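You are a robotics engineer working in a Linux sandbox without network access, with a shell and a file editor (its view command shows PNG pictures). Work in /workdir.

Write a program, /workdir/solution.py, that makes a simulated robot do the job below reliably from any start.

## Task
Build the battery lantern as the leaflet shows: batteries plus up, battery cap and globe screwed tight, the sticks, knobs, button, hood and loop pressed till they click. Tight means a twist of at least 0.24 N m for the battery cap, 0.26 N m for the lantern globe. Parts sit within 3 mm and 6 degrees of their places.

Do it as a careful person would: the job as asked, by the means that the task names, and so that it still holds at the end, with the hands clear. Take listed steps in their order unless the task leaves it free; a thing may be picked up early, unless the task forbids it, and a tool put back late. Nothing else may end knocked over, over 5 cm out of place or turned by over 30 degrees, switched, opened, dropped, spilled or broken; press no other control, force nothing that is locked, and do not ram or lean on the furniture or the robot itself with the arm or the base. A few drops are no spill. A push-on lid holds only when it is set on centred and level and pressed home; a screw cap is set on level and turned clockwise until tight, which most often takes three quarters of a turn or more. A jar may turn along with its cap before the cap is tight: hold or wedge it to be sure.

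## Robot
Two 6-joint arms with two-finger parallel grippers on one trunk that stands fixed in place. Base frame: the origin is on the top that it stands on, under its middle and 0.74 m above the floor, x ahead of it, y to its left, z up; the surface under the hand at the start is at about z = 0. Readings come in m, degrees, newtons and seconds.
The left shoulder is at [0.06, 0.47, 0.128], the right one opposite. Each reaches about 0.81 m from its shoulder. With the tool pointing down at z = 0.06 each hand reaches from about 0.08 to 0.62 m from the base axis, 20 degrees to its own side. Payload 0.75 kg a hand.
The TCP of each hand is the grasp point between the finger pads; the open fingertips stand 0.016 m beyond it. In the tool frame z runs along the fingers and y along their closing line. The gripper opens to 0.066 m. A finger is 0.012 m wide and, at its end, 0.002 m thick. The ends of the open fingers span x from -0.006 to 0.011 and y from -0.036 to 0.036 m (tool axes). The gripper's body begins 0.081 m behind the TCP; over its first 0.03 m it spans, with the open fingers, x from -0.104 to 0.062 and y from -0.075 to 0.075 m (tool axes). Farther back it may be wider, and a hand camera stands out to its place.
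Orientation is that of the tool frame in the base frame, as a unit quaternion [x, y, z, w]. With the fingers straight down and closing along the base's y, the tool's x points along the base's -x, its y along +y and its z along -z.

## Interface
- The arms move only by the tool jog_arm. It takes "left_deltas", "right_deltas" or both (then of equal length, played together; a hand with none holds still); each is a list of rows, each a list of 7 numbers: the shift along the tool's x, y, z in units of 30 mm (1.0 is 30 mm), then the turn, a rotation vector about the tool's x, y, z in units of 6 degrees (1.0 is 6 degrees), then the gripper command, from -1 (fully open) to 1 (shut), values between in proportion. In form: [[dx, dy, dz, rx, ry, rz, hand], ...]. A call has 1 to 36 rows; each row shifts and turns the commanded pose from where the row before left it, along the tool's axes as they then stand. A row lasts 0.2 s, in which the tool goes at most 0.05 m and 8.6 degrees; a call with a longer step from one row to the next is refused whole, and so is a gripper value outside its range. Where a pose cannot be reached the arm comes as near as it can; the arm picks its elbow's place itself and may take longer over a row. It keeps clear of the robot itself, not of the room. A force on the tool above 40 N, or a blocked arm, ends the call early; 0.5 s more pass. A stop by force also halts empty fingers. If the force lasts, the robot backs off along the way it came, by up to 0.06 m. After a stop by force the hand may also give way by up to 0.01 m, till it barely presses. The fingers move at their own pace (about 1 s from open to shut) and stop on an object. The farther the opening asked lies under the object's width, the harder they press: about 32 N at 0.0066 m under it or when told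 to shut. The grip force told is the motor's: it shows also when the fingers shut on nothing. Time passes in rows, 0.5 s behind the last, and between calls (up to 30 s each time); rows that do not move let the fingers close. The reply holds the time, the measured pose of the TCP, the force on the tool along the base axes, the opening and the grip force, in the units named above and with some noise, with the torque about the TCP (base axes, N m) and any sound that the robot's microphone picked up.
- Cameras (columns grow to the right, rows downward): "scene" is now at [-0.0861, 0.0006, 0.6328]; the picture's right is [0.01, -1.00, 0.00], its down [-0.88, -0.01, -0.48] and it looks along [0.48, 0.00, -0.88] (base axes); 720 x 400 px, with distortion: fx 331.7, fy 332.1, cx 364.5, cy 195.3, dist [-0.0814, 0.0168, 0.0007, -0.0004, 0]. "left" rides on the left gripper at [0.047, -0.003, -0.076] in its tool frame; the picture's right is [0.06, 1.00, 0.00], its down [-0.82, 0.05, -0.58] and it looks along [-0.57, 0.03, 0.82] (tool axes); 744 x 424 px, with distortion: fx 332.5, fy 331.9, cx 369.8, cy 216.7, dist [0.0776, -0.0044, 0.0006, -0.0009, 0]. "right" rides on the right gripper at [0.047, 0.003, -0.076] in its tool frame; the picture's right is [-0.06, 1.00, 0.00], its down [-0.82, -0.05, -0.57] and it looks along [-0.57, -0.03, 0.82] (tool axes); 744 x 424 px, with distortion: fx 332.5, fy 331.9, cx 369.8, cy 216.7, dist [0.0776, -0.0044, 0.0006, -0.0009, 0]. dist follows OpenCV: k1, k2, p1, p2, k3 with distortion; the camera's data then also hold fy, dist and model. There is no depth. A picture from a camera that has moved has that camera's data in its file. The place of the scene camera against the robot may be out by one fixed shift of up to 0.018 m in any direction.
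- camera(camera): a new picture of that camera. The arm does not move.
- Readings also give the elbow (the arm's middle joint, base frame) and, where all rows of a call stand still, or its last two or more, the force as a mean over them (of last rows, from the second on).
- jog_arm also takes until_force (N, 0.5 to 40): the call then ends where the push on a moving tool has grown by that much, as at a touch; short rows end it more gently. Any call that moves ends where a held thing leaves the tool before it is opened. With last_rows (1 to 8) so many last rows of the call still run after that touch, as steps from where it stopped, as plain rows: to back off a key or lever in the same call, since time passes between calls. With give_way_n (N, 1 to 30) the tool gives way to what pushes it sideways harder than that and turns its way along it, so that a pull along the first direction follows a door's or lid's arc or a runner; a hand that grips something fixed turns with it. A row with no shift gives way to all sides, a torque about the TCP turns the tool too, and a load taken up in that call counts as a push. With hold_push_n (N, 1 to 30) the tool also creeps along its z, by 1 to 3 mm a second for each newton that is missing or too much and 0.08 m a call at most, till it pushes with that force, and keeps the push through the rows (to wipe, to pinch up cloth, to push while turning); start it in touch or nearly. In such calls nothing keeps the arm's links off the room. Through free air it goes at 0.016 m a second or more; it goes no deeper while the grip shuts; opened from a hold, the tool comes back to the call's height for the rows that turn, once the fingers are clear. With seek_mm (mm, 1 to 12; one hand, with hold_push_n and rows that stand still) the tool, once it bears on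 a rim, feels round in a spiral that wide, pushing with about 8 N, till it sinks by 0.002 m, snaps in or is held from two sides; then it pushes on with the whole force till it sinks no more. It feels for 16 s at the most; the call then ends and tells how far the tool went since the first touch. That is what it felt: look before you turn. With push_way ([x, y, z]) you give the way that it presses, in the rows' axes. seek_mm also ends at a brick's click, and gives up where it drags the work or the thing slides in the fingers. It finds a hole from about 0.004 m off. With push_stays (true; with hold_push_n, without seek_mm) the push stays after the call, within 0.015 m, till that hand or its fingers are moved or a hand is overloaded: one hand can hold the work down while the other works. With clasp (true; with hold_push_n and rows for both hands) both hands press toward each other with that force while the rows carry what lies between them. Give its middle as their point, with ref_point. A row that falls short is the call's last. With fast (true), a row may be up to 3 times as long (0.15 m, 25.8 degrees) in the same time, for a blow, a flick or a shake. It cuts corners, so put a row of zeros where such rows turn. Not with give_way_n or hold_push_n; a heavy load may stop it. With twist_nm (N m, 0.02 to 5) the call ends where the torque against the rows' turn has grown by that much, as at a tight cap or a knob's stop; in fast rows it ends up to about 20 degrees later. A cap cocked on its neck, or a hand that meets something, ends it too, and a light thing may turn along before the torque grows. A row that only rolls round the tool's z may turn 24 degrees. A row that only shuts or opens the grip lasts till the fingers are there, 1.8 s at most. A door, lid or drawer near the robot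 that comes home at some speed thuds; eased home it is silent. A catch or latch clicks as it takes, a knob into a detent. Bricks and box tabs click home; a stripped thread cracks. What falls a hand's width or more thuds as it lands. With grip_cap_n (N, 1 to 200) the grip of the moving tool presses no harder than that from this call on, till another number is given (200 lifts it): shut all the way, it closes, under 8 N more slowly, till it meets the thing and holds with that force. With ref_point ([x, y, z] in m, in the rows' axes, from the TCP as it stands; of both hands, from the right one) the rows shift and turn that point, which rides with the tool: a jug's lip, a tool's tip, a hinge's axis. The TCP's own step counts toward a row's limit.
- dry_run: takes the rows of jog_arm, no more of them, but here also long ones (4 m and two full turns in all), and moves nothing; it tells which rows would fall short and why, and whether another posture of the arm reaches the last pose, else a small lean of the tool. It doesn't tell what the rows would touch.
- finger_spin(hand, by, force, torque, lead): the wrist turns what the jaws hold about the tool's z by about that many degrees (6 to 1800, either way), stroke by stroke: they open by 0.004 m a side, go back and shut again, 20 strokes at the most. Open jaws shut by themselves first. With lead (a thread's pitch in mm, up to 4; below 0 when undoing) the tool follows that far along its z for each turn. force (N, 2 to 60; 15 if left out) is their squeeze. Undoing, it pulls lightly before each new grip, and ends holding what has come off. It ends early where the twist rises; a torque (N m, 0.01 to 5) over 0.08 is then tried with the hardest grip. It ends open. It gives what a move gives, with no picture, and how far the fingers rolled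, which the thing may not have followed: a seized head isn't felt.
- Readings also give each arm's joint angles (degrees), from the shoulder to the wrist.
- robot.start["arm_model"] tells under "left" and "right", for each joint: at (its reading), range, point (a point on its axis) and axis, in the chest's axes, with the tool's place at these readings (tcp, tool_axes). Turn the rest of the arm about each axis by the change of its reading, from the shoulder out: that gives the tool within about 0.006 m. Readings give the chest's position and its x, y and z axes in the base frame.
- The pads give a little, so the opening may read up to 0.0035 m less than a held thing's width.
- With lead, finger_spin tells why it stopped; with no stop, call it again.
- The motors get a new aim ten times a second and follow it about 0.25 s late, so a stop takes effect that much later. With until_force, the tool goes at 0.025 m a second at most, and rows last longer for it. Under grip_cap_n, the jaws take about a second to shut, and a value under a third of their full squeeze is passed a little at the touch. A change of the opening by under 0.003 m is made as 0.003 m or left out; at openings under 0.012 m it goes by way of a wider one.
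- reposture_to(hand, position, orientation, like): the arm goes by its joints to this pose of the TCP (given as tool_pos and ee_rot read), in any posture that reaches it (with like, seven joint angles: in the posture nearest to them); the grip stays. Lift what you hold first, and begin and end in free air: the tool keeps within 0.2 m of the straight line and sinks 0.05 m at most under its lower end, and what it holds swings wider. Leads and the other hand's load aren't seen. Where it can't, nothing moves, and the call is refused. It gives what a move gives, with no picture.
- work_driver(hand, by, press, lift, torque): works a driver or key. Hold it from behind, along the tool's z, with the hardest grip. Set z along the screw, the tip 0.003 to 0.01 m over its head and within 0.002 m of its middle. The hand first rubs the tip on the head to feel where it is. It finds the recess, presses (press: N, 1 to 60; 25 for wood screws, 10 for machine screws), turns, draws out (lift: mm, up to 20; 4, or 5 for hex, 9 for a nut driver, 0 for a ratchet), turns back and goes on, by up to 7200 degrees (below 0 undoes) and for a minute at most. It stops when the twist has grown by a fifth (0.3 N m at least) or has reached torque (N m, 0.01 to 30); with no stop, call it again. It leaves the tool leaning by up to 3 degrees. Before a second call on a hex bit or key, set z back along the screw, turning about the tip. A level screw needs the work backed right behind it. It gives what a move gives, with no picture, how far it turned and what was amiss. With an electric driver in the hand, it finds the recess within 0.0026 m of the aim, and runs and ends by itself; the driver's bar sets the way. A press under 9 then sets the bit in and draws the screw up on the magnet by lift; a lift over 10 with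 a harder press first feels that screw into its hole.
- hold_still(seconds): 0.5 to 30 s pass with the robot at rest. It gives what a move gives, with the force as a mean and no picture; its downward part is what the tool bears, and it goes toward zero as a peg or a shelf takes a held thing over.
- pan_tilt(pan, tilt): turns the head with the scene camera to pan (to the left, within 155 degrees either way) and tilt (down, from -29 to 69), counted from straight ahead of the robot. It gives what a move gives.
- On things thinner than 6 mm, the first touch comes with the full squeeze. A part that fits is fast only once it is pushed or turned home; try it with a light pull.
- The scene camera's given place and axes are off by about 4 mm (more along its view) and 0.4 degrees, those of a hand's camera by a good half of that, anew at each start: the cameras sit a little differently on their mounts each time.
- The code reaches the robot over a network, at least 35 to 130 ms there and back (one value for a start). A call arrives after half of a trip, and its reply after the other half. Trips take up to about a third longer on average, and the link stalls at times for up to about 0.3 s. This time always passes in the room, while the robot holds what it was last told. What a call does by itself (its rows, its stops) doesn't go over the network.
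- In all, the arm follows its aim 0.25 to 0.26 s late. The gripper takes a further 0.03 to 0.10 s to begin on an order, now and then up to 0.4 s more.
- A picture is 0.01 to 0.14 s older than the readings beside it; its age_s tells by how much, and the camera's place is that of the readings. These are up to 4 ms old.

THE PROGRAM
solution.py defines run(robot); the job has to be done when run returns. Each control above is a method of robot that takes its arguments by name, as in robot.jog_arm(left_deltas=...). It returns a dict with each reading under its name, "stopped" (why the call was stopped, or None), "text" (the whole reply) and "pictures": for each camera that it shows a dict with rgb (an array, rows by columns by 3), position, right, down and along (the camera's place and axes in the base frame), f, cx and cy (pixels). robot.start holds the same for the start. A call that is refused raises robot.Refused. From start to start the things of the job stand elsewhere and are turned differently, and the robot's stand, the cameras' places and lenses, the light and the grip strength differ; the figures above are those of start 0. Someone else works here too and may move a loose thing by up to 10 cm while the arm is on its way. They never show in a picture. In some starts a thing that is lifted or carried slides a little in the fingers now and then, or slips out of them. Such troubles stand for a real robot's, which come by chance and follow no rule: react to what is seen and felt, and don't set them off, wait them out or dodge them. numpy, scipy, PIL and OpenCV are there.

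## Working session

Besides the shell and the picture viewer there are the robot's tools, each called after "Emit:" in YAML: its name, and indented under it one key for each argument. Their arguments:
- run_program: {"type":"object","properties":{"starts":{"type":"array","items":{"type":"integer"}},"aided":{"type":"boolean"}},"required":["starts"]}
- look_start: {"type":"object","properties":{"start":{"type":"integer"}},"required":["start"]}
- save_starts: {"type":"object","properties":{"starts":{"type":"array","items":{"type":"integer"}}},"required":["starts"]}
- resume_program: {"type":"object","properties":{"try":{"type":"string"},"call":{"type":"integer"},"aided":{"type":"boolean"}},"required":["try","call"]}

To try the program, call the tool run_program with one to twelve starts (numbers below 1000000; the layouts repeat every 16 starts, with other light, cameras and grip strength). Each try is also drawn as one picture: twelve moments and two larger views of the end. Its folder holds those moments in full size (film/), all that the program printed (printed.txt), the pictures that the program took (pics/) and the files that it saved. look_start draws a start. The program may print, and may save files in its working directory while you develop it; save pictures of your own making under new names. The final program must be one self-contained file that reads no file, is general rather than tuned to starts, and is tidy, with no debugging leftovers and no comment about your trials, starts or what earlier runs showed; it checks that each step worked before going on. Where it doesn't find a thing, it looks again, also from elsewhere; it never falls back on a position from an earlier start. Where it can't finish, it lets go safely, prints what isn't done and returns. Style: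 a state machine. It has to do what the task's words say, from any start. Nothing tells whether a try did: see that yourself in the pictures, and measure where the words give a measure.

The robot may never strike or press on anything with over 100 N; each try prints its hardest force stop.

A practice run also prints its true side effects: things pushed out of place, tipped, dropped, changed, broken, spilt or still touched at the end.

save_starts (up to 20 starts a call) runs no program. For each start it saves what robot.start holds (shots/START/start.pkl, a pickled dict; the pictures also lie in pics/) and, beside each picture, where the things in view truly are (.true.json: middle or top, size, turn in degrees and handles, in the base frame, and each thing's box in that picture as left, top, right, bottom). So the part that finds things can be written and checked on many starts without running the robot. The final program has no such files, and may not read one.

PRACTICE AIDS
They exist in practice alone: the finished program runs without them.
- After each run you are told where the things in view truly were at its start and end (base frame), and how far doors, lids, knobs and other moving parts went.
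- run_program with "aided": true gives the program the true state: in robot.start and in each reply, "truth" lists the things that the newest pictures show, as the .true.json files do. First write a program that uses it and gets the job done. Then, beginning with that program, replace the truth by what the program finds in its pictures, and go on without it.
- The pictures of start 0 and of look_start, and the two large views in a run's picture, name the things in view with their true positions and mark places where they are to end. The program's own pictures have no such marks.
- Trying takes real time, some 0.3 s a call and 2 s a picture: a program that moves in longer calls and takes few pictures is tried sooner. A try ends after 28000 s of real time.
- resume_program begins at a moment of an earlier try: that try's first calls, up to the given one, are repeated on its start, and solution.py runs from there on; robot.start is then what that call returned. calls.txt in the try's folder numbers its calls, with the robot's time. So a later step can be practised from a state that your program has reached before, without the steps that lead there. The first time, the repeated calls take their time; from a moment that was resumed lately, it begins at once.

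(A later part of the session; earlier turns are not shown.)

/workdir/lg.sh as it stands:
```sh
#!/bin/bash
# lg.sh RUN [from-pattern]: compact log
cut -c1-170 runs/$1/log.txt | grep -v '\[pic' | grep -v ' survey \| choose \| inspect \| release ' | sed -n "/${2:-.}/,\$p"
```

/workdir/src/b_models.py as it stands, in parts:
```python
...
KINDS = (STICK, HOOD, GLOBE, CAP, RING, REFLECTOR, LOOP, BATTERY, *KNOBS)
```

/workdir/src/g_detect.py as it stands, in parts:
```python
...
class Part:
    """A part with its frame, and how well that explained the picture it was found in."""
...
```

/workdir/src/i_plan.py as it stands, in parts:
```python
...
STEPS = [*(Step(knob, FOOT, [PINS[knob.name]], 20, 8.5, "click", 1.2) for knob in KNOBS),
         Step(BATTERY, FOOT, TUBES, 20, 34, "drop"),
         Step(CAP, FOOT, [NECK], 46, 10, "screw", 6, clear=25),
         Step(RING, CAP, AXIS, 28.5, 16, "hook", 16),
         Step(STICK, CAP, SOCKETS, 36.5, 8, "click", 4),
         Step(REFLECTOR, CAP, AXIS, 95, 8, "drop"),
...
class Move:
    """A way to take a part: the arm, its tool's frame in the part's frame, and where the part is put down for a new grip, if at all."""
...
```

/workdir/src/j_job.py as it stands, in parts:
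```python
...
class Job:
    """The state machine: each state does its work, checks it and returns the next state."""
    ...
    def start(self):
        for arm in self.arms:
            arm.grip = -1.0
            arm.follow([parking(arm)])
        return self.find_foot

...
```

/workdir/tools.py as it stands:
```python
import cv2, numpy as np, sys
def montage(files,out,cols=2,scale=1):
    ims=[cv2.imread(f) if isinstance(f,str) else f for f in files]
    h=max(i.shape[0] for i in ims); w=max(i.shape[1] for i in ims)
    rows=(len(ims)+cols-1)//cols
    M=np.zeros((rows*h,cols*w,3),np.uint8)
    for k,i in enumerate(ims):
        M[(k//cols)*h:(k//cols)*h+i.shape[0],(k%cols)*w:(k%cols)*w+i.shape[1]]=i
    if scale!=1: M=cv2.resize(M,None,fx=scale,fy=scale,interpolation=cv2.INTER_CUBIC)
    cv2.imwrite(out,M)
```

```bash
cd /workdir && ./lg.sh 024_start17 'insert red' | grep -v 'set on \([2-9]\|10\)' | grep -v 'hover\|at grasp\|width\| take \| plan [bwslrghc][a-z]* *[a-z]*$' | cut -c1-120 | head -210
```

```text
182 t=295 cpu=53 insert red button
   over seat [ 0.1  0.4 10.5  0.4  0.1  0.3] [ 0.18  0.82 -0.03  0.74  0.65 -0.02]
   set on 0 [ 0.4 -0.2  5.6 -0.5 -0.1  0.3] [0.4 4.1 9.6]
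   set on 1 [ 0.4 -0.2  5.6 -0.5 -0.1  0.1] [-1.7  4.2  6.8]
   set on 11 [ 0.2 -0.1  5.3 -0.2  0.1  0.1] [-0.8  6.7  7.9]
200 t=315 cpu=54 aim red button
   held 0.84 51 [ 2.  -0.1 -1.2 -0.   4.7  0.6]
   seat 0.81 155 [-0.  -0.8 -0.6 -0.1 -0.3  0.2] [0.06 0.08 0.11]
203 t=317 cpu=54 insert red button
   over seat [ 0.4 -0.7 12.5 -0.2  0.1 -0.1] [-0.01  0.54  0.    0.57  0.25 -0.01]
   set on 0 [ 0.6 -3.8  8.8 -1.2 -0.3 -0.1] [ 0.  -2.6 12.3]
   set on 1 [ 0.1 -1.6  7.  -0.5 -0.2 -0.1] [-0.1  1.2 13.9]
   set on 11 [ 0.1 -1.1  6.8 -0.3 -0.2  0.2] [-0.6  3.4  9.1]
226 t=343 cpu=54 aim red button
   held 0.57 54 [ 1.3  0.1 -0.9  0.   2.9 -1.1]
   seat 0.79 149 [-0.1  0.1 -0.6 -0.1 -0.3 -0. ] [0.06 0.08 0.11]
228 t=344 cpu=55 insert red button
   over seat [-0.   0.5 12.3  0.2 -0.2  0.1] [ 0.04  0.82  0.23  0.72  0.03 -0.06]
   set on 0 [-0.1 -2.3  9.4 -0.9  0.   0.1] [-1.   1.9  9.7]
   set on 1 [ 0.1  0.   7.6 -0.2  0.1  0.1] [-0.6  3.  10.5]
   set on 11 [0.  0.1 7.6 0.3 0.3 0.2] [-0.8  4.6  7. ]
!! Setback in insert: the red button does not go in
246 t=363 cpu=55 recover red button
247 t=365 cpu=55 put_down red button
   put down [ 0.1 -1.2  5.  -0.5 -0.1  0. ] [ 0.1  -0.04  0.01]
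   plan left pitch 0.0 cost 0.51 at [ 0.1  -0.04  0.01] False None
   held 0.85 48 [ 0.1 -0.  -0.1  0.  -0.1  0. ]
268 t=398 cpu=60 aim red button
   held 0.95 49 [ 0.2 -0.  -0.8  0.  -1.9 -0. ]
   seat 0.81 157 [-0.4  0.4 -0.4 -0.1 -0.3 -0.1] [0.06 0.09 0.11]
272 t=402 cpu=60 insert red button
   over seat [-0.2 -0.6 11.7 -0.1 -0.  -0.1] [ 0.06  0.58 -0.04  0.51  0.25  0.14]
   >> 281 jog_arm heard: snap
   set on 0 [ 0.1 -0.6  2.5 -0.1 -0.1 -0.1] [-0.1 -0.5  6.1]
281 t=413 cpu=60 push red button
284 t=417 cpu=60 verify red button
   seat 0.74 212 [ 1.  -0.6 -0.4 -0.1 -0.2  0. ] [0.05 0.06 0.09]
   measured 0.87 74 [-0.1  0.8  1.5  0.6  0.   0.1]
   plan left pitch 0.0 cost 0.96 at [0.03 0.18 0.01] False None
   held 0.77 47 [-0.2 -0.  -0.8 -0.1 -1.7 -1.2]
298 t=437 cpu=64 aim white knob
   held 0.83 47 [ 0.1  0.  -0.2 -0.  -0.2 -0.5]
   seat 0.77 162 [ 1.4 -0.2 -0.7 -0.1 -0.4 -0. ] [0.11 0.06 0.16]
302 t=443 cpu=65 insert white knob
   over seat [-0.1  0.1 11.6  0.2 -0.1 -0. ] [-0.06  0.56  0.22  0.64  0.29  0.16]
   set on 0 [-0.2 -0.7  2.4 -0.2  0.1 -0. ] [-1.6  2.   7.3]
308 t=451 cpu=65 push white knob
   push 7 [-0.1 -0.8  2.1 -0.2  0.1 -0. ] [-0.8  2.9 10. ]
   >> 310 jog_arm heard: snap
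   push 12 [-0.1 -0.5  1.1 -0.2  0.1  0.2] [ 0.2  2.7 13.6]
313 t=456 cpu=65 verify white knob
   seat 0.68 201 [ 1.  -1.1 -0.4 -0.1 -0.3  0.4] [0.08 0.05 0.11]
   measured 0.96 73 [ 0.   0.2  0.6 -0.4 -0.2 -0.1]
   plan left pitch 0.0 cost 0.0724 at [0.34 0.1  0.03] False None
   held 0.86 78 [ 0.  -0.5 -0.9  0.4 -0.4 -0.4]
330 t=485 cpu=73 aim battery
   held 0.76 78 [-0.5  0.   0.   0.1 -0.7  0.4]
   seat 0.83 348 [ 0.9 -0.7 -0.5 -0.1 -0.4  0.3] [0.05 0.14 0.21]
333 t=489 cpu=74 insert battery
   over seat [-0.4 -0.1 38.7 -0.1 -0.  -0.2] [ 0.09  1.01 -0.59  0.55  0.68  0.24]
   set on 0 [-0.3 -0.4  1.3 -0.3 -0.1 -0.2] [ 1.6 -1.4  9.2]
344 t=503 cpu=74 verify battery
   seat 0.79 399 [ 0.7 -1.  -0.5  0.  -0.3  0.1] [0.04 0.09 0.13]
   measured 0.62 76 [-0.3 -0.1  2.  -1.  -0.3 -0.2]
   plan left pitch -0.0 cost 0.14 at [0.39 0.31 0.02] False None
   held 0.83 69 [-0.1  0.3 -0.3 -0.2 -0.1 -0.1]
361 t=526 cpu=80 aim battery
   held 0.75 69 [-0.4 -0.1  0.1  0.1 -0.6  0.5]
   seat 0.75 461 [ 0.2 -1.4 -0.6  0.1 -0.1  0.1] [0.07 0.06 0.17]
365 t=534 cpu=81 insert battery
   over seat [ 1.1 -1.1 37.8 -0.3 -0.3 -0.1] [-0.05  0.71 -0.34  0.62  0.46  0.31]
   set on 0 [-0.2 -0.1 -0.2 -0.1  0.  -0. ] [ 0.2 -1.   8.4]
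377 t=549 cpu=81 verify battery
   seat 0.72 566 [ 0.2 -1.  -0.6  0.  -0.1 -0. ] [0.05 0.04 0.11]
   measured 0.62 72 [-0.3 -0.3 -0.  -0.8  0.6 -0.1]
   plan left pitch 0.0 cost 0.0875 at [0.18 0.07 0.02] False None
   held 0.89 72 [ 0.1  0.1 -1.  -0.1 -0.2 -0.1]
394 t=576 cpu=88 aim battery
   held 0.52 72 [-0.7 -0.1  0.3 -0.  -0.9 -0.1]
   seat 0.79 357 [ 1.2 -0.5 -0.9  0.2 -0.2  0.1] [0.05 0.07 0.16]
398 t=581 cpu=89 insert battery
   over seat [-0.5 -0.1 37.2  0.2  0.3 -0.1] [0.19 0.43 0.34 0.5  0.43 0.19]
   set on 0 [ 0.1 -1.   1.6 -0.1 -0.1 -0.2] [-1.6  1.9 10.9]
405 t=590 cpu=89 verify battery
   seat 0.72 521 [ 1.1 -1.  -0.5  0.1 -0.3  0.1] [0.04 0.06 0.11]
   measured 0.53 81 [ 0.3  0.4  2.3 -0.9 -1.1 -0.4]
   plan right pitch -0.0 cost 0.0003 at [ 0.33 -0.17  0.02] False None
!! Setback in take: the battery cap is no longer there
416 t=607 cpu=93 recover battery cap
   plan right pitch 0.0 cost 0.0007 at [ 0.33 -0.2   0.02] False None
   held 0.6 308 [ 0.4  0.1  0.4 -0.1  0.1  0. ]
430 t=627 cpu=98 aim battery cap
   held 0.6 308 [ 0.4 -0.1  0.1  0.1  0.5 -0.1]
   seat 0.79 226 [ 1.5 -0.5 -0.9  0.4  0.3  0.2] [0.15 0.15 0.24]
434 t=632 cpu=99 insert battery cap
   over seat [ 0.2  0.4 14.1  0.3 -0.1  0.2] [-0.03  0.02  0.4  -0.34 -0.31 -0.02]
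   set on 0 [-1.2  0.4  6.1 -0.2 -0.   0.4] [-1.4 -0.1  6.6]
448 t=650 cpu=99 screw battery cap
   seat 0.81 253 [ 1.   0.4 -1.   0.1  0.4  0. ] [0.15 0.14 0.21]
   measured 0.73 313 [-0.6 -1.1  7.2 -0.4 -0.2 -9.9]
   >> 454 finger_spin fingers rolled: 200.0 | strokes: 3
   spin 200.0 3 [ -1.3  -1.2  -3.9   0.2  -0.4 -19. ] 0.066
   >> 459 finger_spin fingers rolled: 200.0 | strokes: 3
   spin 200.0 3 [ -2.5  -2.4  -5.5  -0.4  -0.1 -18.8] 0.066
   >> 466 finger_spin fingers rolled: 200.0 | strokes: 3
   spin 200.0 3 [ -2.6  -2.6  -4.8  -0.2  -0.4 -19.1] 0.066
   >> 471 finger_spin fingers rolled: 165.0 | strokes: 4 | stopped: the twist at the wrist rose to the torque asked for
   spin 165.0 4 [-2.  -1.8 -5.8  0.2  0.1 11.9] 0.066
   >> 477 finger_spin fingers rolled: 8.0 | strokes: 2 | stopped: the twist at the wrist rose to the torque asked for
   spin 8.0 2 [  0.4   1.7  -2.    0.1  -0.4 -19.6] 0.066
480 t=771 cpu=101 verify battery cap
   seat 0.62 215 [-0.1 -0.6 -0.7  0.4 -0.2  0.4] [0.16 0.16 0.19]
   measured 0.72 313 [ 0.2  0.6  0.7 -0.4  0.3 69.3]
   plan left pitch -0.0 cost 3.93 at [ 0.04 -0.11  0.  ] False None
   held 0.94 88 [-0.1  0.4 -0.2  0.3 -0.4  0.4]
498 t=802 cpu=109 aim seal ring
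   held 0.88 88 [-0.1 -0.1 -0.  -0.  -0.5 -0.1]
   seat 0.63 316 [ 0.  -0.2 -0.1  0.2 -0.4  0.2] [0.04 0.07 0.16]
501 t=807 cpu=110 hook seal ring
   hooked [ 0.9  0.8 10.5  3.9 -4.6  0. ]
512 t=820 cpu=110 verify seal ring
   seat 0.69 449 [ 0.6 -0.2 -0.4  0.3 -0.1 -0. ] [0.04 0.07 0.15]
   measured 0.88 113 [ 0.2 -0.4  0.6 -0.8 -0.4 -0.2]
   plan left pitch -10.0 cost 0.33 at [0.31 0.17 0.04] False None
   held 0.85 70 [-1.1 -0.   0.2  0.  -2.7 -0.3]
529 t=844 cpu=116 aim led stick
   held 0.82 70 [ 0.   0.   0.2  0.  -0.3 -0.4]
   seat 0.81 295 [ 0.7 -0.3  0.5  0.1 -0.2  0. ] [0.05 0.11 0.29]
533 t=850 cpu=116 insert led stick
   over seat [ 0.1 -0.4 10.1 -0.2  0.1 -0.1] [-0.    0.79  0.41  0.4  -0.12  0.1 ]
   set on 0 [ 0.4 -0.3  4.7 -0.1 -0.2 -0.2] [ 0.7 -1.4  9.4]
537 t=854 cpu=116 push led stick
   push 7 [ 0.1 -0.4  4.2 -0.1 -0.1 -0.2] [ 1.5 -1.8 10.7]
   push 12 [-0.2 -0.3  3.9 -0.1 -0.1 -0.2] [ 1.4 -2.1 12.5]
   >> 540 jog_arm heard: snap
   push 18 [-0.7  0.9  0.3  0.2  0.1 -0.2] [ 1.6 -3.4 15.9]
543 t=862 cpu=116 verify led stick
   seat 0.77 318 [ 0.4 -0.1  0.6  0.  -0.2 -0. ] [0.06 0.11 0.32]
   measured 0.96 89 [-0.4  0.8  2.7  0.4 -0.2  0.1]
   plan left pitch -0.0 cost 0.35 at [0.31 0.22 0.04] False None
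   held 0.86 66 [-1.1  0.   0.4 -0.  -2.4 -0.5]
558 t=882 cpu=121 aim led stick
   held 0.81 63 [ 0.6 -0.  -0.6  0.1  1.7  0.5]
   seat 0.71 475 [-0.2 -0.6  0.5  0.2  0.2  0.5] [0.06 0.04 0.26]
562 t=890 cpu=122 insert led stick
   over seat [-0.3 -1.4 13.3 -0.3 -0.   0.1] [-0.23  0.87 -0.07  0.49  0.27  0.11]
   set on 0 [-0.1 -0.6  6.5 -0.4 -0.  -0. ] [ 1.  -1.1  7.6]
   set on 1 [-0.3 -0.5  5.8 -0.4 -0.  -0. ] [-0.1  0.6  8.6]
572 t=902 cpu=122 push led stick
   >> 573 jog_arm heard: snap
   push 7 [-0.3  0.1  1.3 -0.3 -0.   0.1] [0.6 0.4 8.3]
576 t=907 cpu=122 verify led stick
   seat 0.73 584 [-0.4 -0.8  0.4  0.2 -0.1  0.5] [0.07 0.04 0.25]
   measured 0.92 88 [ 0.4  0.4  3.1 -0.2  0.2  0. ]
   plan left pitch -10.0 cost 0.62 at [0.31 0.27 0.04] False None
   held 0.78 67 [-2.1  0.3  0.3 -0.  -2.6  0.9]
592 t=928 cpu=125 aim led stick
   held 0.79 69 [-0.2  0.1  0.2 -0.  -0.7  1.1]
   seat 0.67 660 [ 0.1 -0.7 -0.  -0.1 -0.2  0.4] [0.06 0.08 0.21]
596 t=934 cpu=126 insert led stick
   over seat [-0.2  0.5 10.2  0.3  0.  -0.3] [-0.08  0.87 -0.03  0.45  0.13  0.01]
   set on 0 [ 0.3 -0.5  5.3 -0.4 -0.2 -0.1] [ 1.1 -1.6  9.3]
600 t=939 cpu=126 push led stick
   push 7 [ 0.3 -0.5  5.  -0.4 -0.2 -0.1] [ 0.6  0.9 10.9]
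   >> 602 jog_arm heard: snap
   push 12 [ 0.5  0.4  1.2  0.  -0.2 -0.1] [-0.1 -1.3 12.4]
605 t=945 cpu=126 verify led stick
   seat 0.7 773 [ 0.4 -0.7  0.4 -0.3 -0.3  0.4] [0.05 0.08 0.2 ]
   measured 0.96 90 [ 0.3  0.7  1.8  1.  -0.4  0.4]
   plan right pitch 0.0 cost 2.61 at [ 0.   -0.21  0.01] False None
   held 0.84 89 [-0.5 -0.   0.4  0.1 -0.2  0.1]
620 t=964 cpu=129 aim reflector cap
   held 0.88 89 [ 0.   0.  -0.1 -0.1  0.1 -0.1]
   seat 0.67 548 [ 0.5 -1.3 -0.7  0.4 -0.1  0.4] [0.13 0.14 0.33]
624 t=971 cpu=129 insert reflector cap
   over seat [-0.3  0.  12.  -0.2 -0.1  0.1] [ 0.01  0.39  0.1   0.03  0.08 -0.46]
   set on 0 [-0.3  0.6  0.2  0.3 -0.   0.1] [-0.2  1.   9. ]
633 t=982 cpu=129 verify reflector cap
   seat 0.68 514 [ 0.7 -1.3 -0.7  0.5 -0.1  0.3] [0.16 0.15 0.39]
   measured 0.88 99 [-0.6  0.4  0.3 -0.8 -0.4 -0.2]
   plan right pitch 45.0 cost 7.26 at [ 0.24 -0.23  0.03] True None
   held 0.37 268 [-0.1 -0.5  1.1  0.   0.6  0.6]
649 t=1007 cpu=136 aim globe
   held 0.48 268 [ 0.1 -0.1 -0.1  0.   0.1  0.2]
   seat 0.7 634 [-0.6 -0.   0.3  0.4 -0.1  0.2] [0.08 0.07 0.34]
651 t=1013 cpu=137 insert globe
   over seat [-0.1  0.1 11.2  0.1  0.   0.1] [ 0.1   0.43 -0.14 -0.07  0.41 -0.31]
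   set on 0 [ 2.2 -0.3  6.  -0.2 -0.3 -0.1] [2.1 1.7 6.8]
668 t=1035 cpu=137 screw globe
   seat 0.58 543 [-0.5 -0.3  0.1  0.5 -0.   0.2] [0.07 0.06 0.25]
   measured 0.41 153 [-1.1  0.8  7.2  0.1  1.5  0.5]
   >> 674 finger_spin fingers rolled: 200.0 | strokes: 3
   spin 200.0 3 [ -0.2  -1.6  -5.   -0.2   0.2 -19.3] 0.066
   >> 680 finger_spin fingers rolled: 200.0 | strokes: 3
   spin 200.0 3 [  1.1  -0.   -1.4   0.3   0.1 -19.3] 0.0658
   >> 684 finger_spin fingers rolled: 200.0 | strokes: 3
   spin 200.0 3 [ -0.1  -1.7  -5.5  -0.   -0.1 -19.3] 0.066
   >> 687 finger_spin fingers rolled: 113.0 | strokes: 3 | stopped: the twist at the wrist rose to the torque asked for
   spin 113.0 3 [  -0.4    1.6    2.     1.2    1.7 -123.6] 0.0658
   >> 692 finger_spin fingers rolled: 0.0 | strokes: 2 | stopped: the twist at the wrist rose to the torque asked for
   spin 0.0 2 [-1.  -0.9  0.5 -0.4  0.1 -7.5] 0.0656
695 t=1152 cpu=138 verify globe
   seat 0.58 590 [ 0.1  1.1 -0.4 -0.7 -0.4  0.3] [0.05 0.07 0.26]
   measured 0.48 217 [ 0.9 -1.1  1.7  0.8  0.2  0.1]
   plan right pitch 0.0 cost 0.0001 at [ 0.42 -0.4   0.02] False None
   held 0.7 145 [ 0.3 -0.   0.3  0.1  0.1 -0.3]
714 t=1174 cpu=141 aim hood
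   held 0.6 147 [-0.   0.   0.1  0.   0.  -0. ]
   seat 0.42 630 [ 0.9  1.6 -1.3 -0.5 -0.3  0.3] [0.23 0.08 0.34]
719 t=1185 cpu=142 insert hood
```

```bash
cd /workdir && ./lg.sh 024_start17 'insert hood' | grep -v 'set on \([2-9]\|10\)' | cut -c1-120 | head -60; echo ======; ./lg.sh 024_start16 'verify hood' | head -24 | cut -c1-130; echo =====;  ./lg.sh 024_start19 'plan seal' | head -24 | cut -c1-130
```

```text
719 t=1185 cpu=142 insert hood
   over seat [ 0.2 -0.4  8.6 -0.1  0.   0. ] [ 0.02  0.45  0.13 -0.05 -0.05 -0.03]
   set on 0 [ 0.  -0.8  0.8  0.2 -0.2  0.1] [-0.1  1.   6.4]
727 t=1194 cpu=142 push hood
   push 7 [-0.1 -1.1  0.8  0.2 -0.1  0.1] [-1.6 -1.2  5.7]
   push 12 [-0.  -0.9  0.5  0.2 -0.1  0.1] [-0.7  0.9 12.6]
   push 18 [-0.1 -1.1  0.3  0.  -0.1  0.1] [-0.3  0.9 17. ]
   push 24 [ 0.1 -1.2  0.1  0.2 -0.1  0.1] [-0.2  1.  20.7]
   >> 732 jog_arm heard: snap
   push 30 [-0.2 -1.7 -0.8  0.  -0.1  0.1] [ 0.9 -0.5 24.5]
735 t=1204 cpu=142 verify hood
   seat 0.97 111 [ 0.6 -0.2 -0.3 -0.  -0.1  0. ] [0.77 0.72 1.04]
   measured 0.67 168 [ 0.4  0.2 -1.1  0.2  0.1  0. ]
742 t=1220 cpu=147 plan carry loop
   plan left pitch 115.0 cost 23.13 at [ 0.13 -0.11  0.  ] True [0.11 0.04 0.01]
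743 t=1220 cpu=148 take carry loop
   hover 0.75 134 [-0.6 -0.  -0.1  5.5 -6.1 -2.5] [ 114.03 -105.58   10.54]
   at grasp [-0.  -1.2  1.2 -0.1 -0.1 -0. ] [-0.05  0.77  0.4   0.56 -0.08 -0.01]
   width 0.0168
   held 0.67 110 [-0.1  0.   0.3 -0.   0.7  0.2]
753 t=1233 cpu=148 put_down carry loop
   >> 755 jog_arm left hand out of reach, approached as far as the arm can: row 2 (row 2: the arm would meet the robot's
   >> 756 jog_arm left hand out of reach, approached as far as the arm can: row 1 (row 1: the arm would meet the robot's
   >> 757 jog_arm left hand out of reach, approached as far as the arm can: row 1 (row 1: the arm would meet the robot's
   >> 758 jog_arm left hand out of reach, approached as far as the arm can: row 1 (row 1: the arm would meet the robot's
   put down [-0.  -0.5 18.7 -0.6  0.2  0.2] [0.1  0.06 0.01]
765 t=1256 cpu=151 plan carry loop
   plan left pitch 65.0 cost 16.2 at [0.1  0.06 0.  ] True None
766 t=1256 cpu=151 take carry loop
   hover 0.87 79 [-2.   3.3  2.5 -6.7 -2.6 -0.7] [107.02  44.81  12.41]
   at grasp [ 0.1  0.3  0.4  0.1 -0.2  0.2] [-0.15  0.27  0.08 -1.59  0.1   1.43]
   width 0.017
   held 0.49 104 [-0.2  0.   0.4  0.1  2.4  1.2]
777 t=1269 cpu=152 aim carry loop
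   held 0.42 103 [-0.4 -0.2  1.   0.1  0.7  0.1]
   seat 0.67 247 [ 0.8  1.9 -0.8 -0.   0.   0.1] [0.16 0.22 0.75]
781 t=1280 cpu=154 insert carry loop
   over seat [ 0.2  0.2 12.1  0.   0.  -0.2] [-0.11  0.61  0.32  0.54  0.23 -0.43]
   set on 0 [-0.2 -0.4  0.5 -0.2 -0.3  0. ] [-0.3 -1.9  4. ]
786 t=1288 cpu=154 push carry loop
   push 7 [-0.2 -0.8 -0.4 -0.1 -0.3 -0. ] [-0.2 -2.9  8.5]
   push 12 [-0.3 -0.8 -0.8 -0.2 -0.3  0.1] [-0.1 -2.5 14.5]
   >> 789 jog_arm heard: snap
   push 18 [-0.2 -0.4 -1.2  0.  -0.7  0.3] [ 0.5 -4.7 18.9]
   >> 790 jog_arm heard: pop
792 t=1296 cpu=154 verify carry loop
   seat 0.86 410 [ 0.6  1.7 -0.5 -0.2  0.1  0.3] [0.09 0.11 0.29]
   measured 0.92 118 [-0.8 -2.  -1.5  0.1 -0.1  2.2]
794 t=1298 cpu=155 finish 
!! The lantern is built.
======
606 t=1061 cpu=142 verify hood
   seat 0.82 26 [ 0.9 -0.2  0.2 -0.  -0.2  0.1] [0.81 0.77 1.21]
   measured 0.7 181 [ 0.1  0.4 -1.1  0.2 -0.2  0. ]
613 t=1073 cpu=144 plan carry loop
   plan left pitch -100.0 cost 23.34 at [0.09 0.31 0.01] True [0.11 0.08 0.01]
614 t=1073 cpu=145 take carry loop
   hover 0.79 123 [ 0.7 -0.1 -1.2 -1.   0.5 -0.8] [ 86.85 329.96   8.07]
   at grasp [ 0.4  0.5 -0.2  0.1 -0.3  0.2] [ 0.5   0.05  0.02  0.88 -0.64 -0.13]
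   width 0.0168
   held 0.93 68 [-0.4  0.2 -0.  -0.1 -0.7  0.8]
622 t=1082 cpu=145 put_down carry loop
!! Setback in put_down: no place to put the part down
622 t=1082 cpu=145 recover carry loop
623 t=1084 cpu=145 put_down carry loop
!! Setback in put_down: no place to put the part down
623 t=1084 cpu=145 recover carry loop
624 t=1085 cpu=145 put_down carry loop
!! Setback in put_down: no place to put the part down
624 t=1085 cpu=145 recover carry loop
625 t=1087 cpu=145 put_down carry loop
!! Setback in put_down: no place to put the part down
625 t=1087 cpu=145 recover carry loop
626 t=1088 cpu=145 put_down carry loop
!! Setback in put_down: no place to put the part down
=====
369 t=681 cpu=103 plan seal ring
   plan right pitch 0.0 cost 19.62 at [ 0.15 -0.27  0.  ] False [ 0.08 -0.1   0.  ]
370 t=681 cpu=104 take seal ring
   hover 0.95 129 [-0.2  0.2 -0.1  0.1 -0.   0.5] [ 151.79 -267.5    -0.23]
   at grasp [ 0.1  0.4  0.3  0.2 -0.1  0.1] [ 0.04 -0.61  0.47 -0.55 -0.17  0.56]
   width 0.0034
   held 0.93 86 [-0.9  0.4  0.   0.5 -0.4  0.5]
377 t=690 cpu=104 put_down seal ring
   put down [-1.9  1.6 -0.1  0.4 -0.1  0.5] [ 0.08 -0.1   0.  ]
387 t=710 cpu=107 plan seal ring
   plan left pitch 0.0 cost 9.18 at [ 0.08 -0.1   0.  ] False None
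388 t=710 cpu=108 take seal ring
   hover 0.87 128 [-0.  -0.  -0.4  0.  -0.   0.6] [  80.42 -100.39   -1.52]
   at grasp [-0.9 -0.4 -1.  -0.1 -0.1 -0.3] [-0.03  0.15 -0.06  0.7   0.01 -0.31]
   width 0.0029
   held 0.94 86 [-0.   0.4  0.1  0.2 -0.1 -0. ]
397 t=720 cpu=108 aim seal ring
!! Setback in aim: the seal ring cannot be set on in this grip
397 t=720 cpu=108 recover seal ring
398 t=722 cpu=108 put_down seal ring
!! Setback in put_down: no place to put the part down
398 t=722 cpu=109 recover seal ring
399 t=724 cpu=109 put_down seal ring
!! Setback in put_down: no place to put the part down
```

```bash
cd /workdir && ./lg.sh 024_start18 'verify battery' | sed -n '20,100p' | cut -c1-150
```

```text
   over seat [-1.   1.2 38.5  0.1  0.1  0.1] [-0.54  0.81  0.59  0.47  0.13 -0.02]
   set on 0 [ 0.2  0.1 -1.4  0.1 -0.3  0.3] [ 0.7 -1.1  5.6]
215 t=323 cpu=65 verify battery
   seat 0.75 337 [ 0.6  0.1 -0.7  0.1  0.2  0.2] [0.08 0.06 0.17]
   measured 0.61 85 [-0.1  0.2  3.1  0.2 -0.4 -0. ]
222 t=335 cpu=70 plan battery
   plan left pitch 90.0 cost 25.06 at [0.49 0.34 0.01] True [0.1  0.04 0.01]
223 t=335 cpu=72 take battery
   hover 0.64 98 [ 0.4  0.  -0.3 -0.2 -0.6 -0.1] [516.72 333.83   5.61]
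   at grasp [-0.6 -0.   0.5 -0.1 -0.   0. ] [-0.39  0.64  0.46  0.2   0.15 -0.1 ]
   width 0.0
!! Setback in take: the fingers missed the battery
232 t=350 cpu=73 recover battery
239 t=362 cpu=77 plan battery
   plan left pitch 90.0 cost 25.05 at [0.49 0.34 0.  ] True [0.1  0.04 0.01]
240 t=362 cpu=80 take battery
   hover 0.67 98 [ 0.4  0.2 -0.3 -0.1 -0.5 -0.3] [518.2  333.84   4.58]
   at grasp [-0.2 -0.7 -0.1  0.   0.3 -0.1] [-0.42  0.46  0.13  0.2   0.45  0.05]
   width 0.0
!! Setback in take: the fingers missed the battery
248 t=374 cpu=80 recover battery
255 t=386 cpu=85 plan battery
   plan left pitch 90.0 cost 25.04 at [0.5  0.34 0.  ] True [0.1  0.04 0.01]
256 t=386 cpu=88 take battery
   hover 0.7 98 [-0.1  0.1  0.2 -0.1 -0.3 -0.3] [520.18 329.95   4.46]
   at grasp [ 0.5 -0.5  0.3 -0.2 -0.1  0.2] [-0.68  0.46  0.51  0.29  0.15 -0.24]
   width 0.0
!! Setback in take: the fingers missed the battery
264 t=399 cpu=88 recover battery
271 t=411 cpu=93 plan battery
   plan left pitch 90.0 cost 25.05 at [0.5  0.34 0.  ] True [0.1  0.04 0.01]
272 t=411 cpu=96 take battery
   hover 0.7 98 [-0.5  0.1  0.2 -0.  -0.2 -0.2] [523.48 330.35   4.41]
   at grasp [-0.3 -0.5  0.4 -0.1 -0.2  0.1] [-0.43  0.51  0.68  0.16  0.03  0.09]
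   width 0.0
!! Setback in take: the fingers missed the battery
281 t=425 cpu=96 recover battery
288 t=437 cpu=101 plan battery
   plan left pitch 90.0 cost 25.05 at [0.5  0.34 0.  ] True [0.1  0.04 0.01]
289 t=437 cpu=103 take battery
   hover 0.71 98 [-0.2  0.3  0.9 -0.1 -0.2 -0.3] [525.99 329.06   4.53]
   at grasp [ 0.3 -0.   0.4 -0.1 -0.1  0.3] [-0.24  0.48  0.46  0.18  0.42  0.32]
   width 0.0
!! Setback in take: the fingers missed the battery
295 t=447 cpu=104 recover battery
302 t=461 cpu=109 plan battery
   plan left pitch -65.0 cost 16.31 at [0.55 0.38 0.01] True [ 0.14 -0.1   0.  ]
303 t=461 cpu=112 take battery
   hover 0.79 86 [-0.  -0.1  0.7  0.3  0.1 -0.1] [556.43 359.54   6.15]
   at grasp [-0.7 -0.7  0.   0.   0.1 -0.1] [-0.49  0.68  0.33  0.38  0.17 -0.22]
   width 0.0127
   held 0.9 60 [ 0.4 -0.4 -0.9  0.  -1.1 -0.4]
310 t=471 cpu=113 put_down battery
   >> 311 jog_arm heard: thud | stopped in row 7 (left hand): the held thing left the tool; the commanded pose is now the measured one
!! Setback in put_down: stopped in row 7 (left hand): the held thing left the tool; the commanded pose is now the measured one
311 t=474 cpu=113 recover battery
   >> 314 jog_arm stopped in row 17 (left hand): the arm was blocked; the commanded pose is now the measured one
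!! Setback in survey: stopped in row 17 (left hand): the arm was blocked; the commanded pose is now the measured one
314 t=482 cpu=113 recover battery
   >> 316 jog_arm left hand out of reach, approached as far as the arm can: row 1 (row 1: joint 3, 5 at its end (1 is at the shoulder); short by 0.02 
   >> 318 dry_run left hand would fall short: row 1, 2, 3, 4 (row 1: joint 3, 5 at its end (1 is at the shoulder); short by 0.062 m and 8.0 degrees; a
   >> 319 dry_run left hand would fall short: row 1, 2, 3, 4 (row 1: joint 3, 5 at its end (1 is at the shoulder); short by 0.062 m and 14.0 degrees; 
   >> 320 dry_run left hand would fall short: row 1, 2, 3, 4 (row 1: joint 3, 5 at its end (1 is at the shoulder); short by 0.062 m and 8.0 degrees; a
   >> 321 dry_run left hand would fall short: row 1, 2, 3, 4 (row 1: joint 3, 5 at its end (1 is at the shoulder); short by 0.061 m and 14.0 degrees; 
   >> 322 dry_run left hand would fall short: row 1, 2, 3, 4 (row 1: joint 3, 5 at its end (1 is at the shoulder); short by 0.062 m and 4.0 degrees; a
   >> 323 dry_run left hand would fall short: row 1, 2, 3, 4, 5 (row 1: joint 3, 5 at its end (1 is at the shoulder); short by 0.038 m and 5.0 degrees
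   >> 324 dry_run left hand would fall short: row 1, 2, 3, 4, 5 (row 1: joint 3, 5 at its end (1 is at the shoulder); short by 0.04 m and 5.0 degrees;
   >> 325 dry_run left hand would fall short: row 1, 2, 3, 4 (row 1: joint 3, 5 at its end (1 is at the shoulder); short by 0.07 m and 12.0 degrees; a
   >> 326 dry_run left hand would fall short: row 1, 2, 3, 4 (row 1: joint 3, 5 at its end (1 is at the shoulder); short by 0.059 m and 20.0 degrees; 
   >> 327 dry_run left hand would fall short: row 1, 2, 3, 4, 5 (row 1: joint 3, 5 at its end (1 is at the shoulder); short by 0.04 m and 20.0 degrees
   >> 328 dry_run left hand would fall short: row 1, 2, 3, 4 (row 1: joint 3, 5 at its end (1 is at the shoulder); short by 0.062 m and 20.0 degrees; 
   >> 329 dry_run left hand would fall short: row 1, 2, 3, 4, 5 (row 1: joint 3, 5 at its end (1 is at the shoulder); short by 0.042 m and 20.0 degree
   >> 330 dry_run left hand would fall short: row 1, 2, 3, 4 (row 1: joint 3, 5 at its end (1 is at the shoulder); short by 0.07 m and 16.0 degrees; a
   >> 331 dry_run left hand would fall short: row 1, 2, 3, 4 (row 1: joint 3, 5 at its end (1 is at the shoulder); short by 0.072 m and 22.0 degrees; 
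   >> 332 dry_run left hand would fall short: row 1, 2, 3, 4, 5 (row 1: joint 3, 5 at its end (1 is at the shoulder); short by 0.056 m and 12.0 degree
   >> 333 dry_run left hand would fall short: row 1, 2, 3, 4 (row 1: joint 3, 5 at its end (1 is at the shoulder); short by 0.078 m and 22.0 degrees; 
   not there battery [0.34 0.59 0.01] 0.45
   >> 334 jog_arm left hand out of reach, approached as far as the arm can: row 1 (row 1: joint 3, 5 at its end (1 is at the shoulder); short by 0.02 
   >> 336 dry_run left hand would fall short: row 1, 2, 3, 4, 5 (row 1: joint 3, 5 at its end (1 is at the shoulder); short by 0.046 m and 10.0 degree
   >> 337 dry_run left hand would fall short: row 1, 2, 3, 4, 5 (row 1: joint 3, 5 at its end (1 is at the shoulder); short by 0.041 m and 12.0 degree
   >> 338 dry_run left hand would fall short: row 1, 2, 3, 4, 5 (row 1: joint 3, 5 at its end (1 is at the shoulder); short by 0.051 m and 4.0 degrees
```

View /workdir/runs/024_start17/film.png

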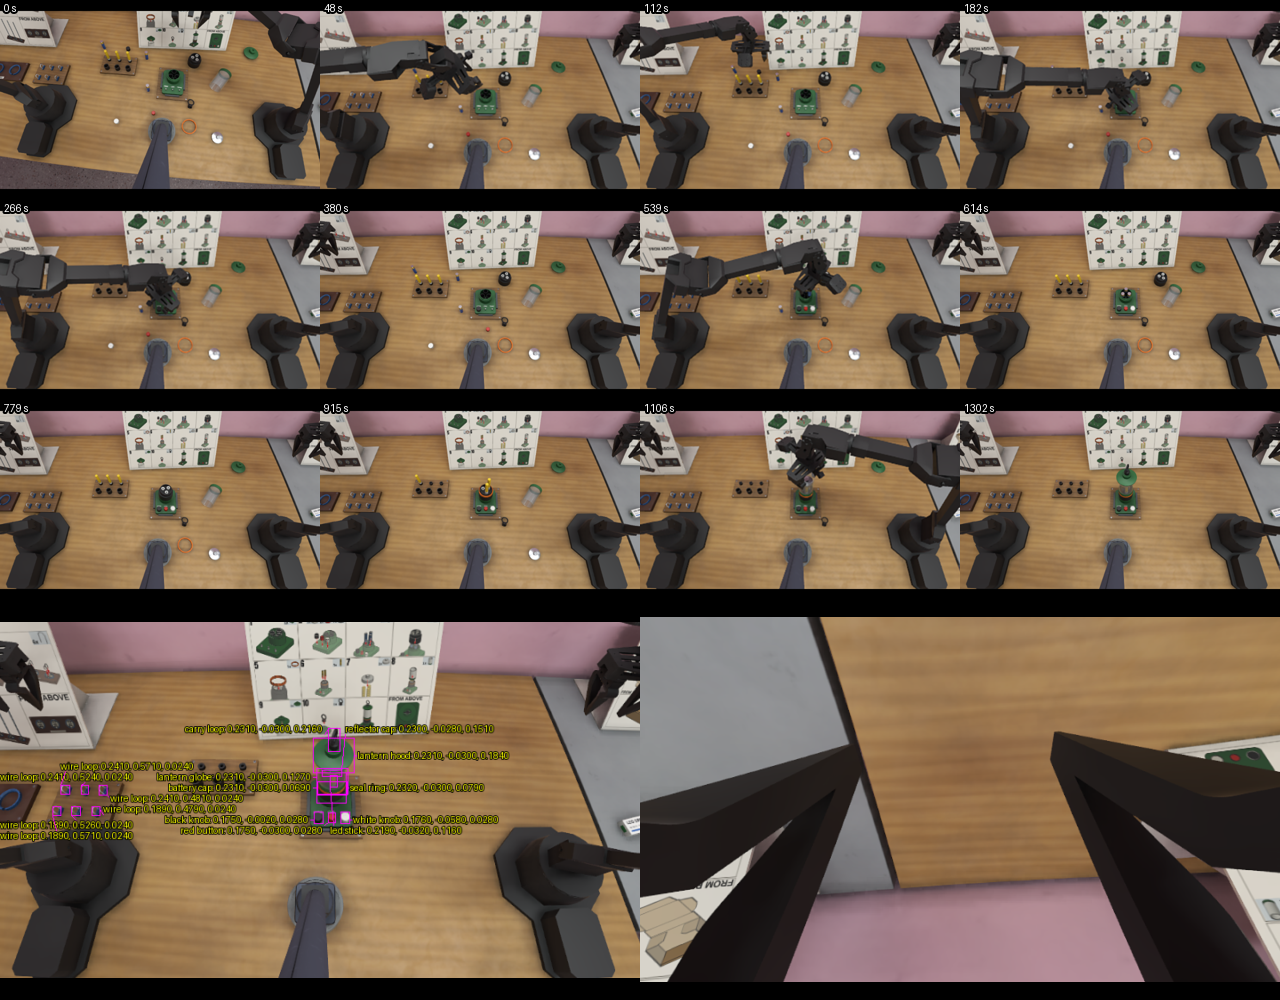

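```bash
cd /workdir && ./lg.sh 024_start19 | grep -v 'set on \([2-9]\|10\)' | grep 'calibrated\|plan [lr][ei][fg]\|set on\|!!\|>>\|seat \|put down' | cut -c1-130 | head -64; cat > ck.py <<'E'
import pickle,types,numpy as np,glob,os,sys,json,cv2
from lib import *
def load(run,call=None):
    CK,V=pickle.load(open(f'/workdir/runs/{run}/ck.pkl','rb'))
    call=max(CK) if call is None else max(c for c in CK if c<=call)
    d=pickle.loads(CK[call]); st=pickle.load(open('/workdir/shots/0/start.pkl','rb'))
    robot=types.SimpleNamespace(start=st,Refused=Exception); job=Job(robot); K={k.name:k for k in KINDS}
    def P(p):
        if p is None: return None
        q=Part(K[p[0]],p[1],p[2]); q.moves,q.troubles=p[3:5]; return q
    for a,x in zip(job.arms,d['arms']): a.__dict__.update(x)
    job.table.__dict__.update(d['table']); job.__dict__.update(d['job'])
    for k,v in d['lists'].items(): setattr(job.table,k,[P(p) for p in v])
    job.arm=job.arms[d['arm']]; job.step=None if d['step'] is None else STEPS[d['step']]; job.part=P(d['part']) if d['pi'] is None else job.table.loose[d['pi']]
    job.move=d['move'] and Move(job.arms[d['move'][0]],*d['move'][1:]); job.state=d['state']; job.call=call
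    return job,V
E
cat lib.py; ls runs/024_start18/pics | sed -n '1,400p' | grep png | tr '\n' ' ' | cut -c1-1500
```

```text
   calibrated 7 [ 0.26 -0.17  0.27 -2.43  1.01 -4.27 -0.31 -0.49 -1.29] [ 0.31 -0.03  0.  ]
   calibrated 7 [-0.14  0.38  0.05 -0.57  1.91 -3.14 -0.42 -0.14 -0.41] [ 0.31 -0.03  0.  ]
   plan left pitch 0.0 cost 2.24 at [0.19 0.26 0.01] False None
   seat 0.78 88 [ 0.1 -0.6 -0.2  0.1 -0.  -0.1] [0.36 0.32 0.37]
   over seat [ 0.2  0.1 11.4 -0.1 -0.1  0.1] [-0.02  1.08 -0.59  0.51  0.35 -0.29]
   set on 0 [-0.2 -0.1  1.1 -0.1  0.   0.2] [ 0.4 -0.9  0.3]
   >> 63 jog_arm heard: snap
   seat 0.76 239 [-0.1 -0.  -0.3  0.2 -0.1 -0.1] [0.21 0.18 0.29]
   plan right pitch -0.0 cost 3.52 at [ 0.39 -0.18  0.01] False None
   seat 0.82 148 [-0.8  0.6 -0.8 -0.1 -0.3  0. ] [0.07 0.1  0.12]
   over seat [-0.2 -0.2 12.  -0.1  0.3 -0.2] [-0.05 -0.18  0.14 -0.12  0.21  0.01]
   >> 91 jog_arm heard: snap
   set on 0 [-0.4  0.2  2.   0.1 -0.1 -0.1] [-0.8 -1.4 10.5]
   seat 0.78 240 [ 0.6  0.7 -0.5  0.1 -0.2  0.2] [0.06 0.07 0.1 ]
   plan left pitch 10.0 cost 4.25 at [0.53 0.24 0.01] False None
   seat 0.72 112 [1.  0.2 0.3 0.1 0.3 0.1] [0.12 0.14 0.19]
   over seat [-0.8  1.8 13.5  0.3  0.3 -0.1] [ 0.15  1.02 -0.86  0.54  0.67 -0.26]
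   set on 0 [ 0.3 -0.1  1.7 -0.2 -0.3  0.2] [ 0.6 -1.9  6.1]
   >> 127 jog_arm heard: snap
   seat 0.79 400 [ 1.3 -0.3 -0.5  0.   0.   0.5] [0.07 0.08 0.12]
   plan right pitch 0.0 cost 0.71 at [ 0.21 -0.12  0.02] False None
   seat 0.87 354 [ 0.7  0.5 -0.6 -0.1 -0.3  0.5] [0.05 0.14 0.22]
   over seat [-0.2  0.2 37.5 -0.1 -0.  -0.1] [-0.03 -0.13  0.43 -0.07  0.09 -0.1 ]
   set on 0 [-0.2  0.3  0.6  0.  -0.1  0. ] [-0.1  0.7 10.9]
   seat 0.86 371 [ 0.4  0.4 -0.5 -0.2 -0.3  0.4] [0.04 0.1  0.14]
   plan left pitch -10.0 cost 1.34 at [0.2  0.16 0.02] False None
   seat 0.8 229 [ 1.1  0.2 -0.1  0.1 -0.1  0.1] [0.19 0.06 0.25]
   over seat [ 0.4  1.7 37.1  0.3 -0.  -0. ] [-0.15  1.09 -0.84  0.43  0.47  0.06]
   set on 0 [-0.   0.2  0.6  0.   0.1  0.4] [-0.2  0.   7.7]
   seat 0.77 290 [ 0.9  0.2 -0.1  0.2 -0.1  0.1] [0.13 0.05 0.17]
   plan left pitch 0.0 cost 0.63 at [0.18 0.13 0.02] False None
   seat 0.71 384 [ 0.6 -0.6 -0.7 -0.  -0.2  0. ] [0.05 0.07 0.16]
!! Setback in insert: the way leads out of reach
   put down [ 1.1 -0.   3.4 -0.5 -0.1 -0. ] [0.2  0.02 0.02]
   plan left pitch -90.0 cost 69.9 at [0.2  0.01 0.  ] True [0.06 0.09 0.01]
   put down [ 0.5 -1.8  1.3 -0.3 -0.  -0.3] [0.18 0.12 0.01]
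   plan left pitch -75.0 cost 43.78 at [0.18 0.12 0.01] True [0.12 0.14 0.  ]
   put down [ 1.4 -0.3  0.6 -0.   0.2  0. ] [0.12 0.14 0.03]
   plan left pitch -0.0 cost 0.63 at [0.12 0.14 0.02] False None
   seat 0.78 377 [ 1.1 -0.8 -0.9 -0.2 -0.3  0. ] [0.05 0.07 0.16]
   over seat [-0.1 -0.4 37.8 -0.1 -0.1  0. ] [ 0.09  0.91 -1.07  0.52  0.75  0.07]
   set on 0 [ 2.1 -4.7 19.2 -2.  -1.1  0. ] [-2.7  5.4 18.6]
   set on 1 [-0.2 -0.4 -3.5  0.1  0.   0.1] [ 2.1 -3.5  5.8]
   seat 0.71 529 [ 0.6 -0.4 -0.6 -0.1 -0.4 -0. ] [0.04 0.05 0.11]
   plan left pitch -10.0 cost 0.32 at [0.28 0.11 0.02] False None
   seat 0.61 162 [ 0.6 -0.1 -0.4 -0.3 -0.3  0.1] [0.11 0.14 0.25]
   over seat [-0.5  1.7 12.8  0.4  0.2  0.2] [ 0.06  1.27 -0.49  0.57  0.58  0.07]
   set on 0 [-0.1  0.3  7.1  0.1 -0.   0.1] [-1.   2.   1.8]
   seat 0.76 93 [ 0.7  0.5  0.  -0.4 -0.3  0.3] [0.17 0.42 0.46]
   >> 332 finger_spin fingers rolled: 200.0 | strokes: 3
   >> 339 finger_spin fingers rolled: 200.0 | strokes: 3
   >> 346 finger_spin fingers rolled: 200.0 | strokes: 3
   >> 353 finger_spin fingers rolled: 151.0 | strokes: 4 | stopped: the twist at the wrist rose to the torque asked for
   >> 359 finger_spin fingers rolled: 8.0 | strokes: 2 | stopped: the twist at the wrist rose to the torque asked for
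   seat 0.78 231 [ 0.8 -1.7 -0.2  0.3 -0.1  0.3] [0.17 0.15 0.22]
   plan right pitch 0.0 cost 19.62 at [ 0.15 -0.27  0.  ] False [ 0.08 -0.1   0.  ]
   put down [-1.9  1.6 -0.1  0.4 -0.1  0.5] [ 0.08 -0.1   0.  ]
   plan left pitch 0.0 cost 9.18 at [ 0.08 -0.1   0.  ] False None
!! Setback in aim: the seal ring cannot be set on in this grip
!! Setback in put_down: no place to put the part down
!! Setback in put_down: no place to put the part down
!! Setback in put_down: no place to put the part down
!! Setback in put_down: no place to put the part down
!! Setback in put_down: no place to put the part down
import glob,pickle,json,sys
for _f in sorted(glob.glob('/workdir/src/*.py')): exec(compile(open(_f).read(),_f,'exec'))
exec(open('/workdir/dev_vis.py').read())
from tools import montage
np.set_printoptions(suppress=True,precision=3,linewidth=170)
def toolT(s,h): return pose(Rotation.from_quat(s[h+'_ee_rot']).as_matrix(),s[h+'_tool_pos'])
000_left.png 000_right.png 000_scene.png 005_scene.png 006_scene.png 009_left.png 012_left.png 014_left.png 017_left.png 019_left.png 022_left.png 024_left.png 029_right.png 032_right.png 035_right.png 038_right.png 040_right.png 043_right.png 045_right.png 048_scene.png 051_left.png 056_left.png 063_left.png 066_left.png 082_left.png 085_scene.png 088_left.png 093_left.png 101_left.png 104_left.png 119_left.png 121_scene.png 124_left.png 127_left.png 132_left.png 136_left.png 155_left.png 158_scene.png 161_left.png 165_left.png 173_left.png 179_scene.png 182_left.png 186_left.png 194_left.png 197_left.png 212_left.png 215_scene.png 218_left.png 226_left.png 230_left.png 235_left.png 250_left.png 252_scene.png 255_left.png 259_left.png 270_scene.png 273_left.png 278_left.png 287_scene.png 290_left.png 295_left.png 304_scene.png 307_left.png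 312_left.png 322_scene.png 325_left.png 328_left.png 336_scene.png 339_left.png 343_left.png 347_left.png 355_scene.png 373_scene.png 391_scene.png 393_scene.png 395_scene.png 463_right.png 492_right.png 506_right.png 510_right.png 514_right.png 518_right.png 522_right.png 526_right.png 531_right.png 537_scene.png 539_scene.png 541_scene.png 609_right.png 638_right.png 651_right.png 656_right.png 660_right.png 664_right.png 668_right.png 672_right.png 676_right.png 
```

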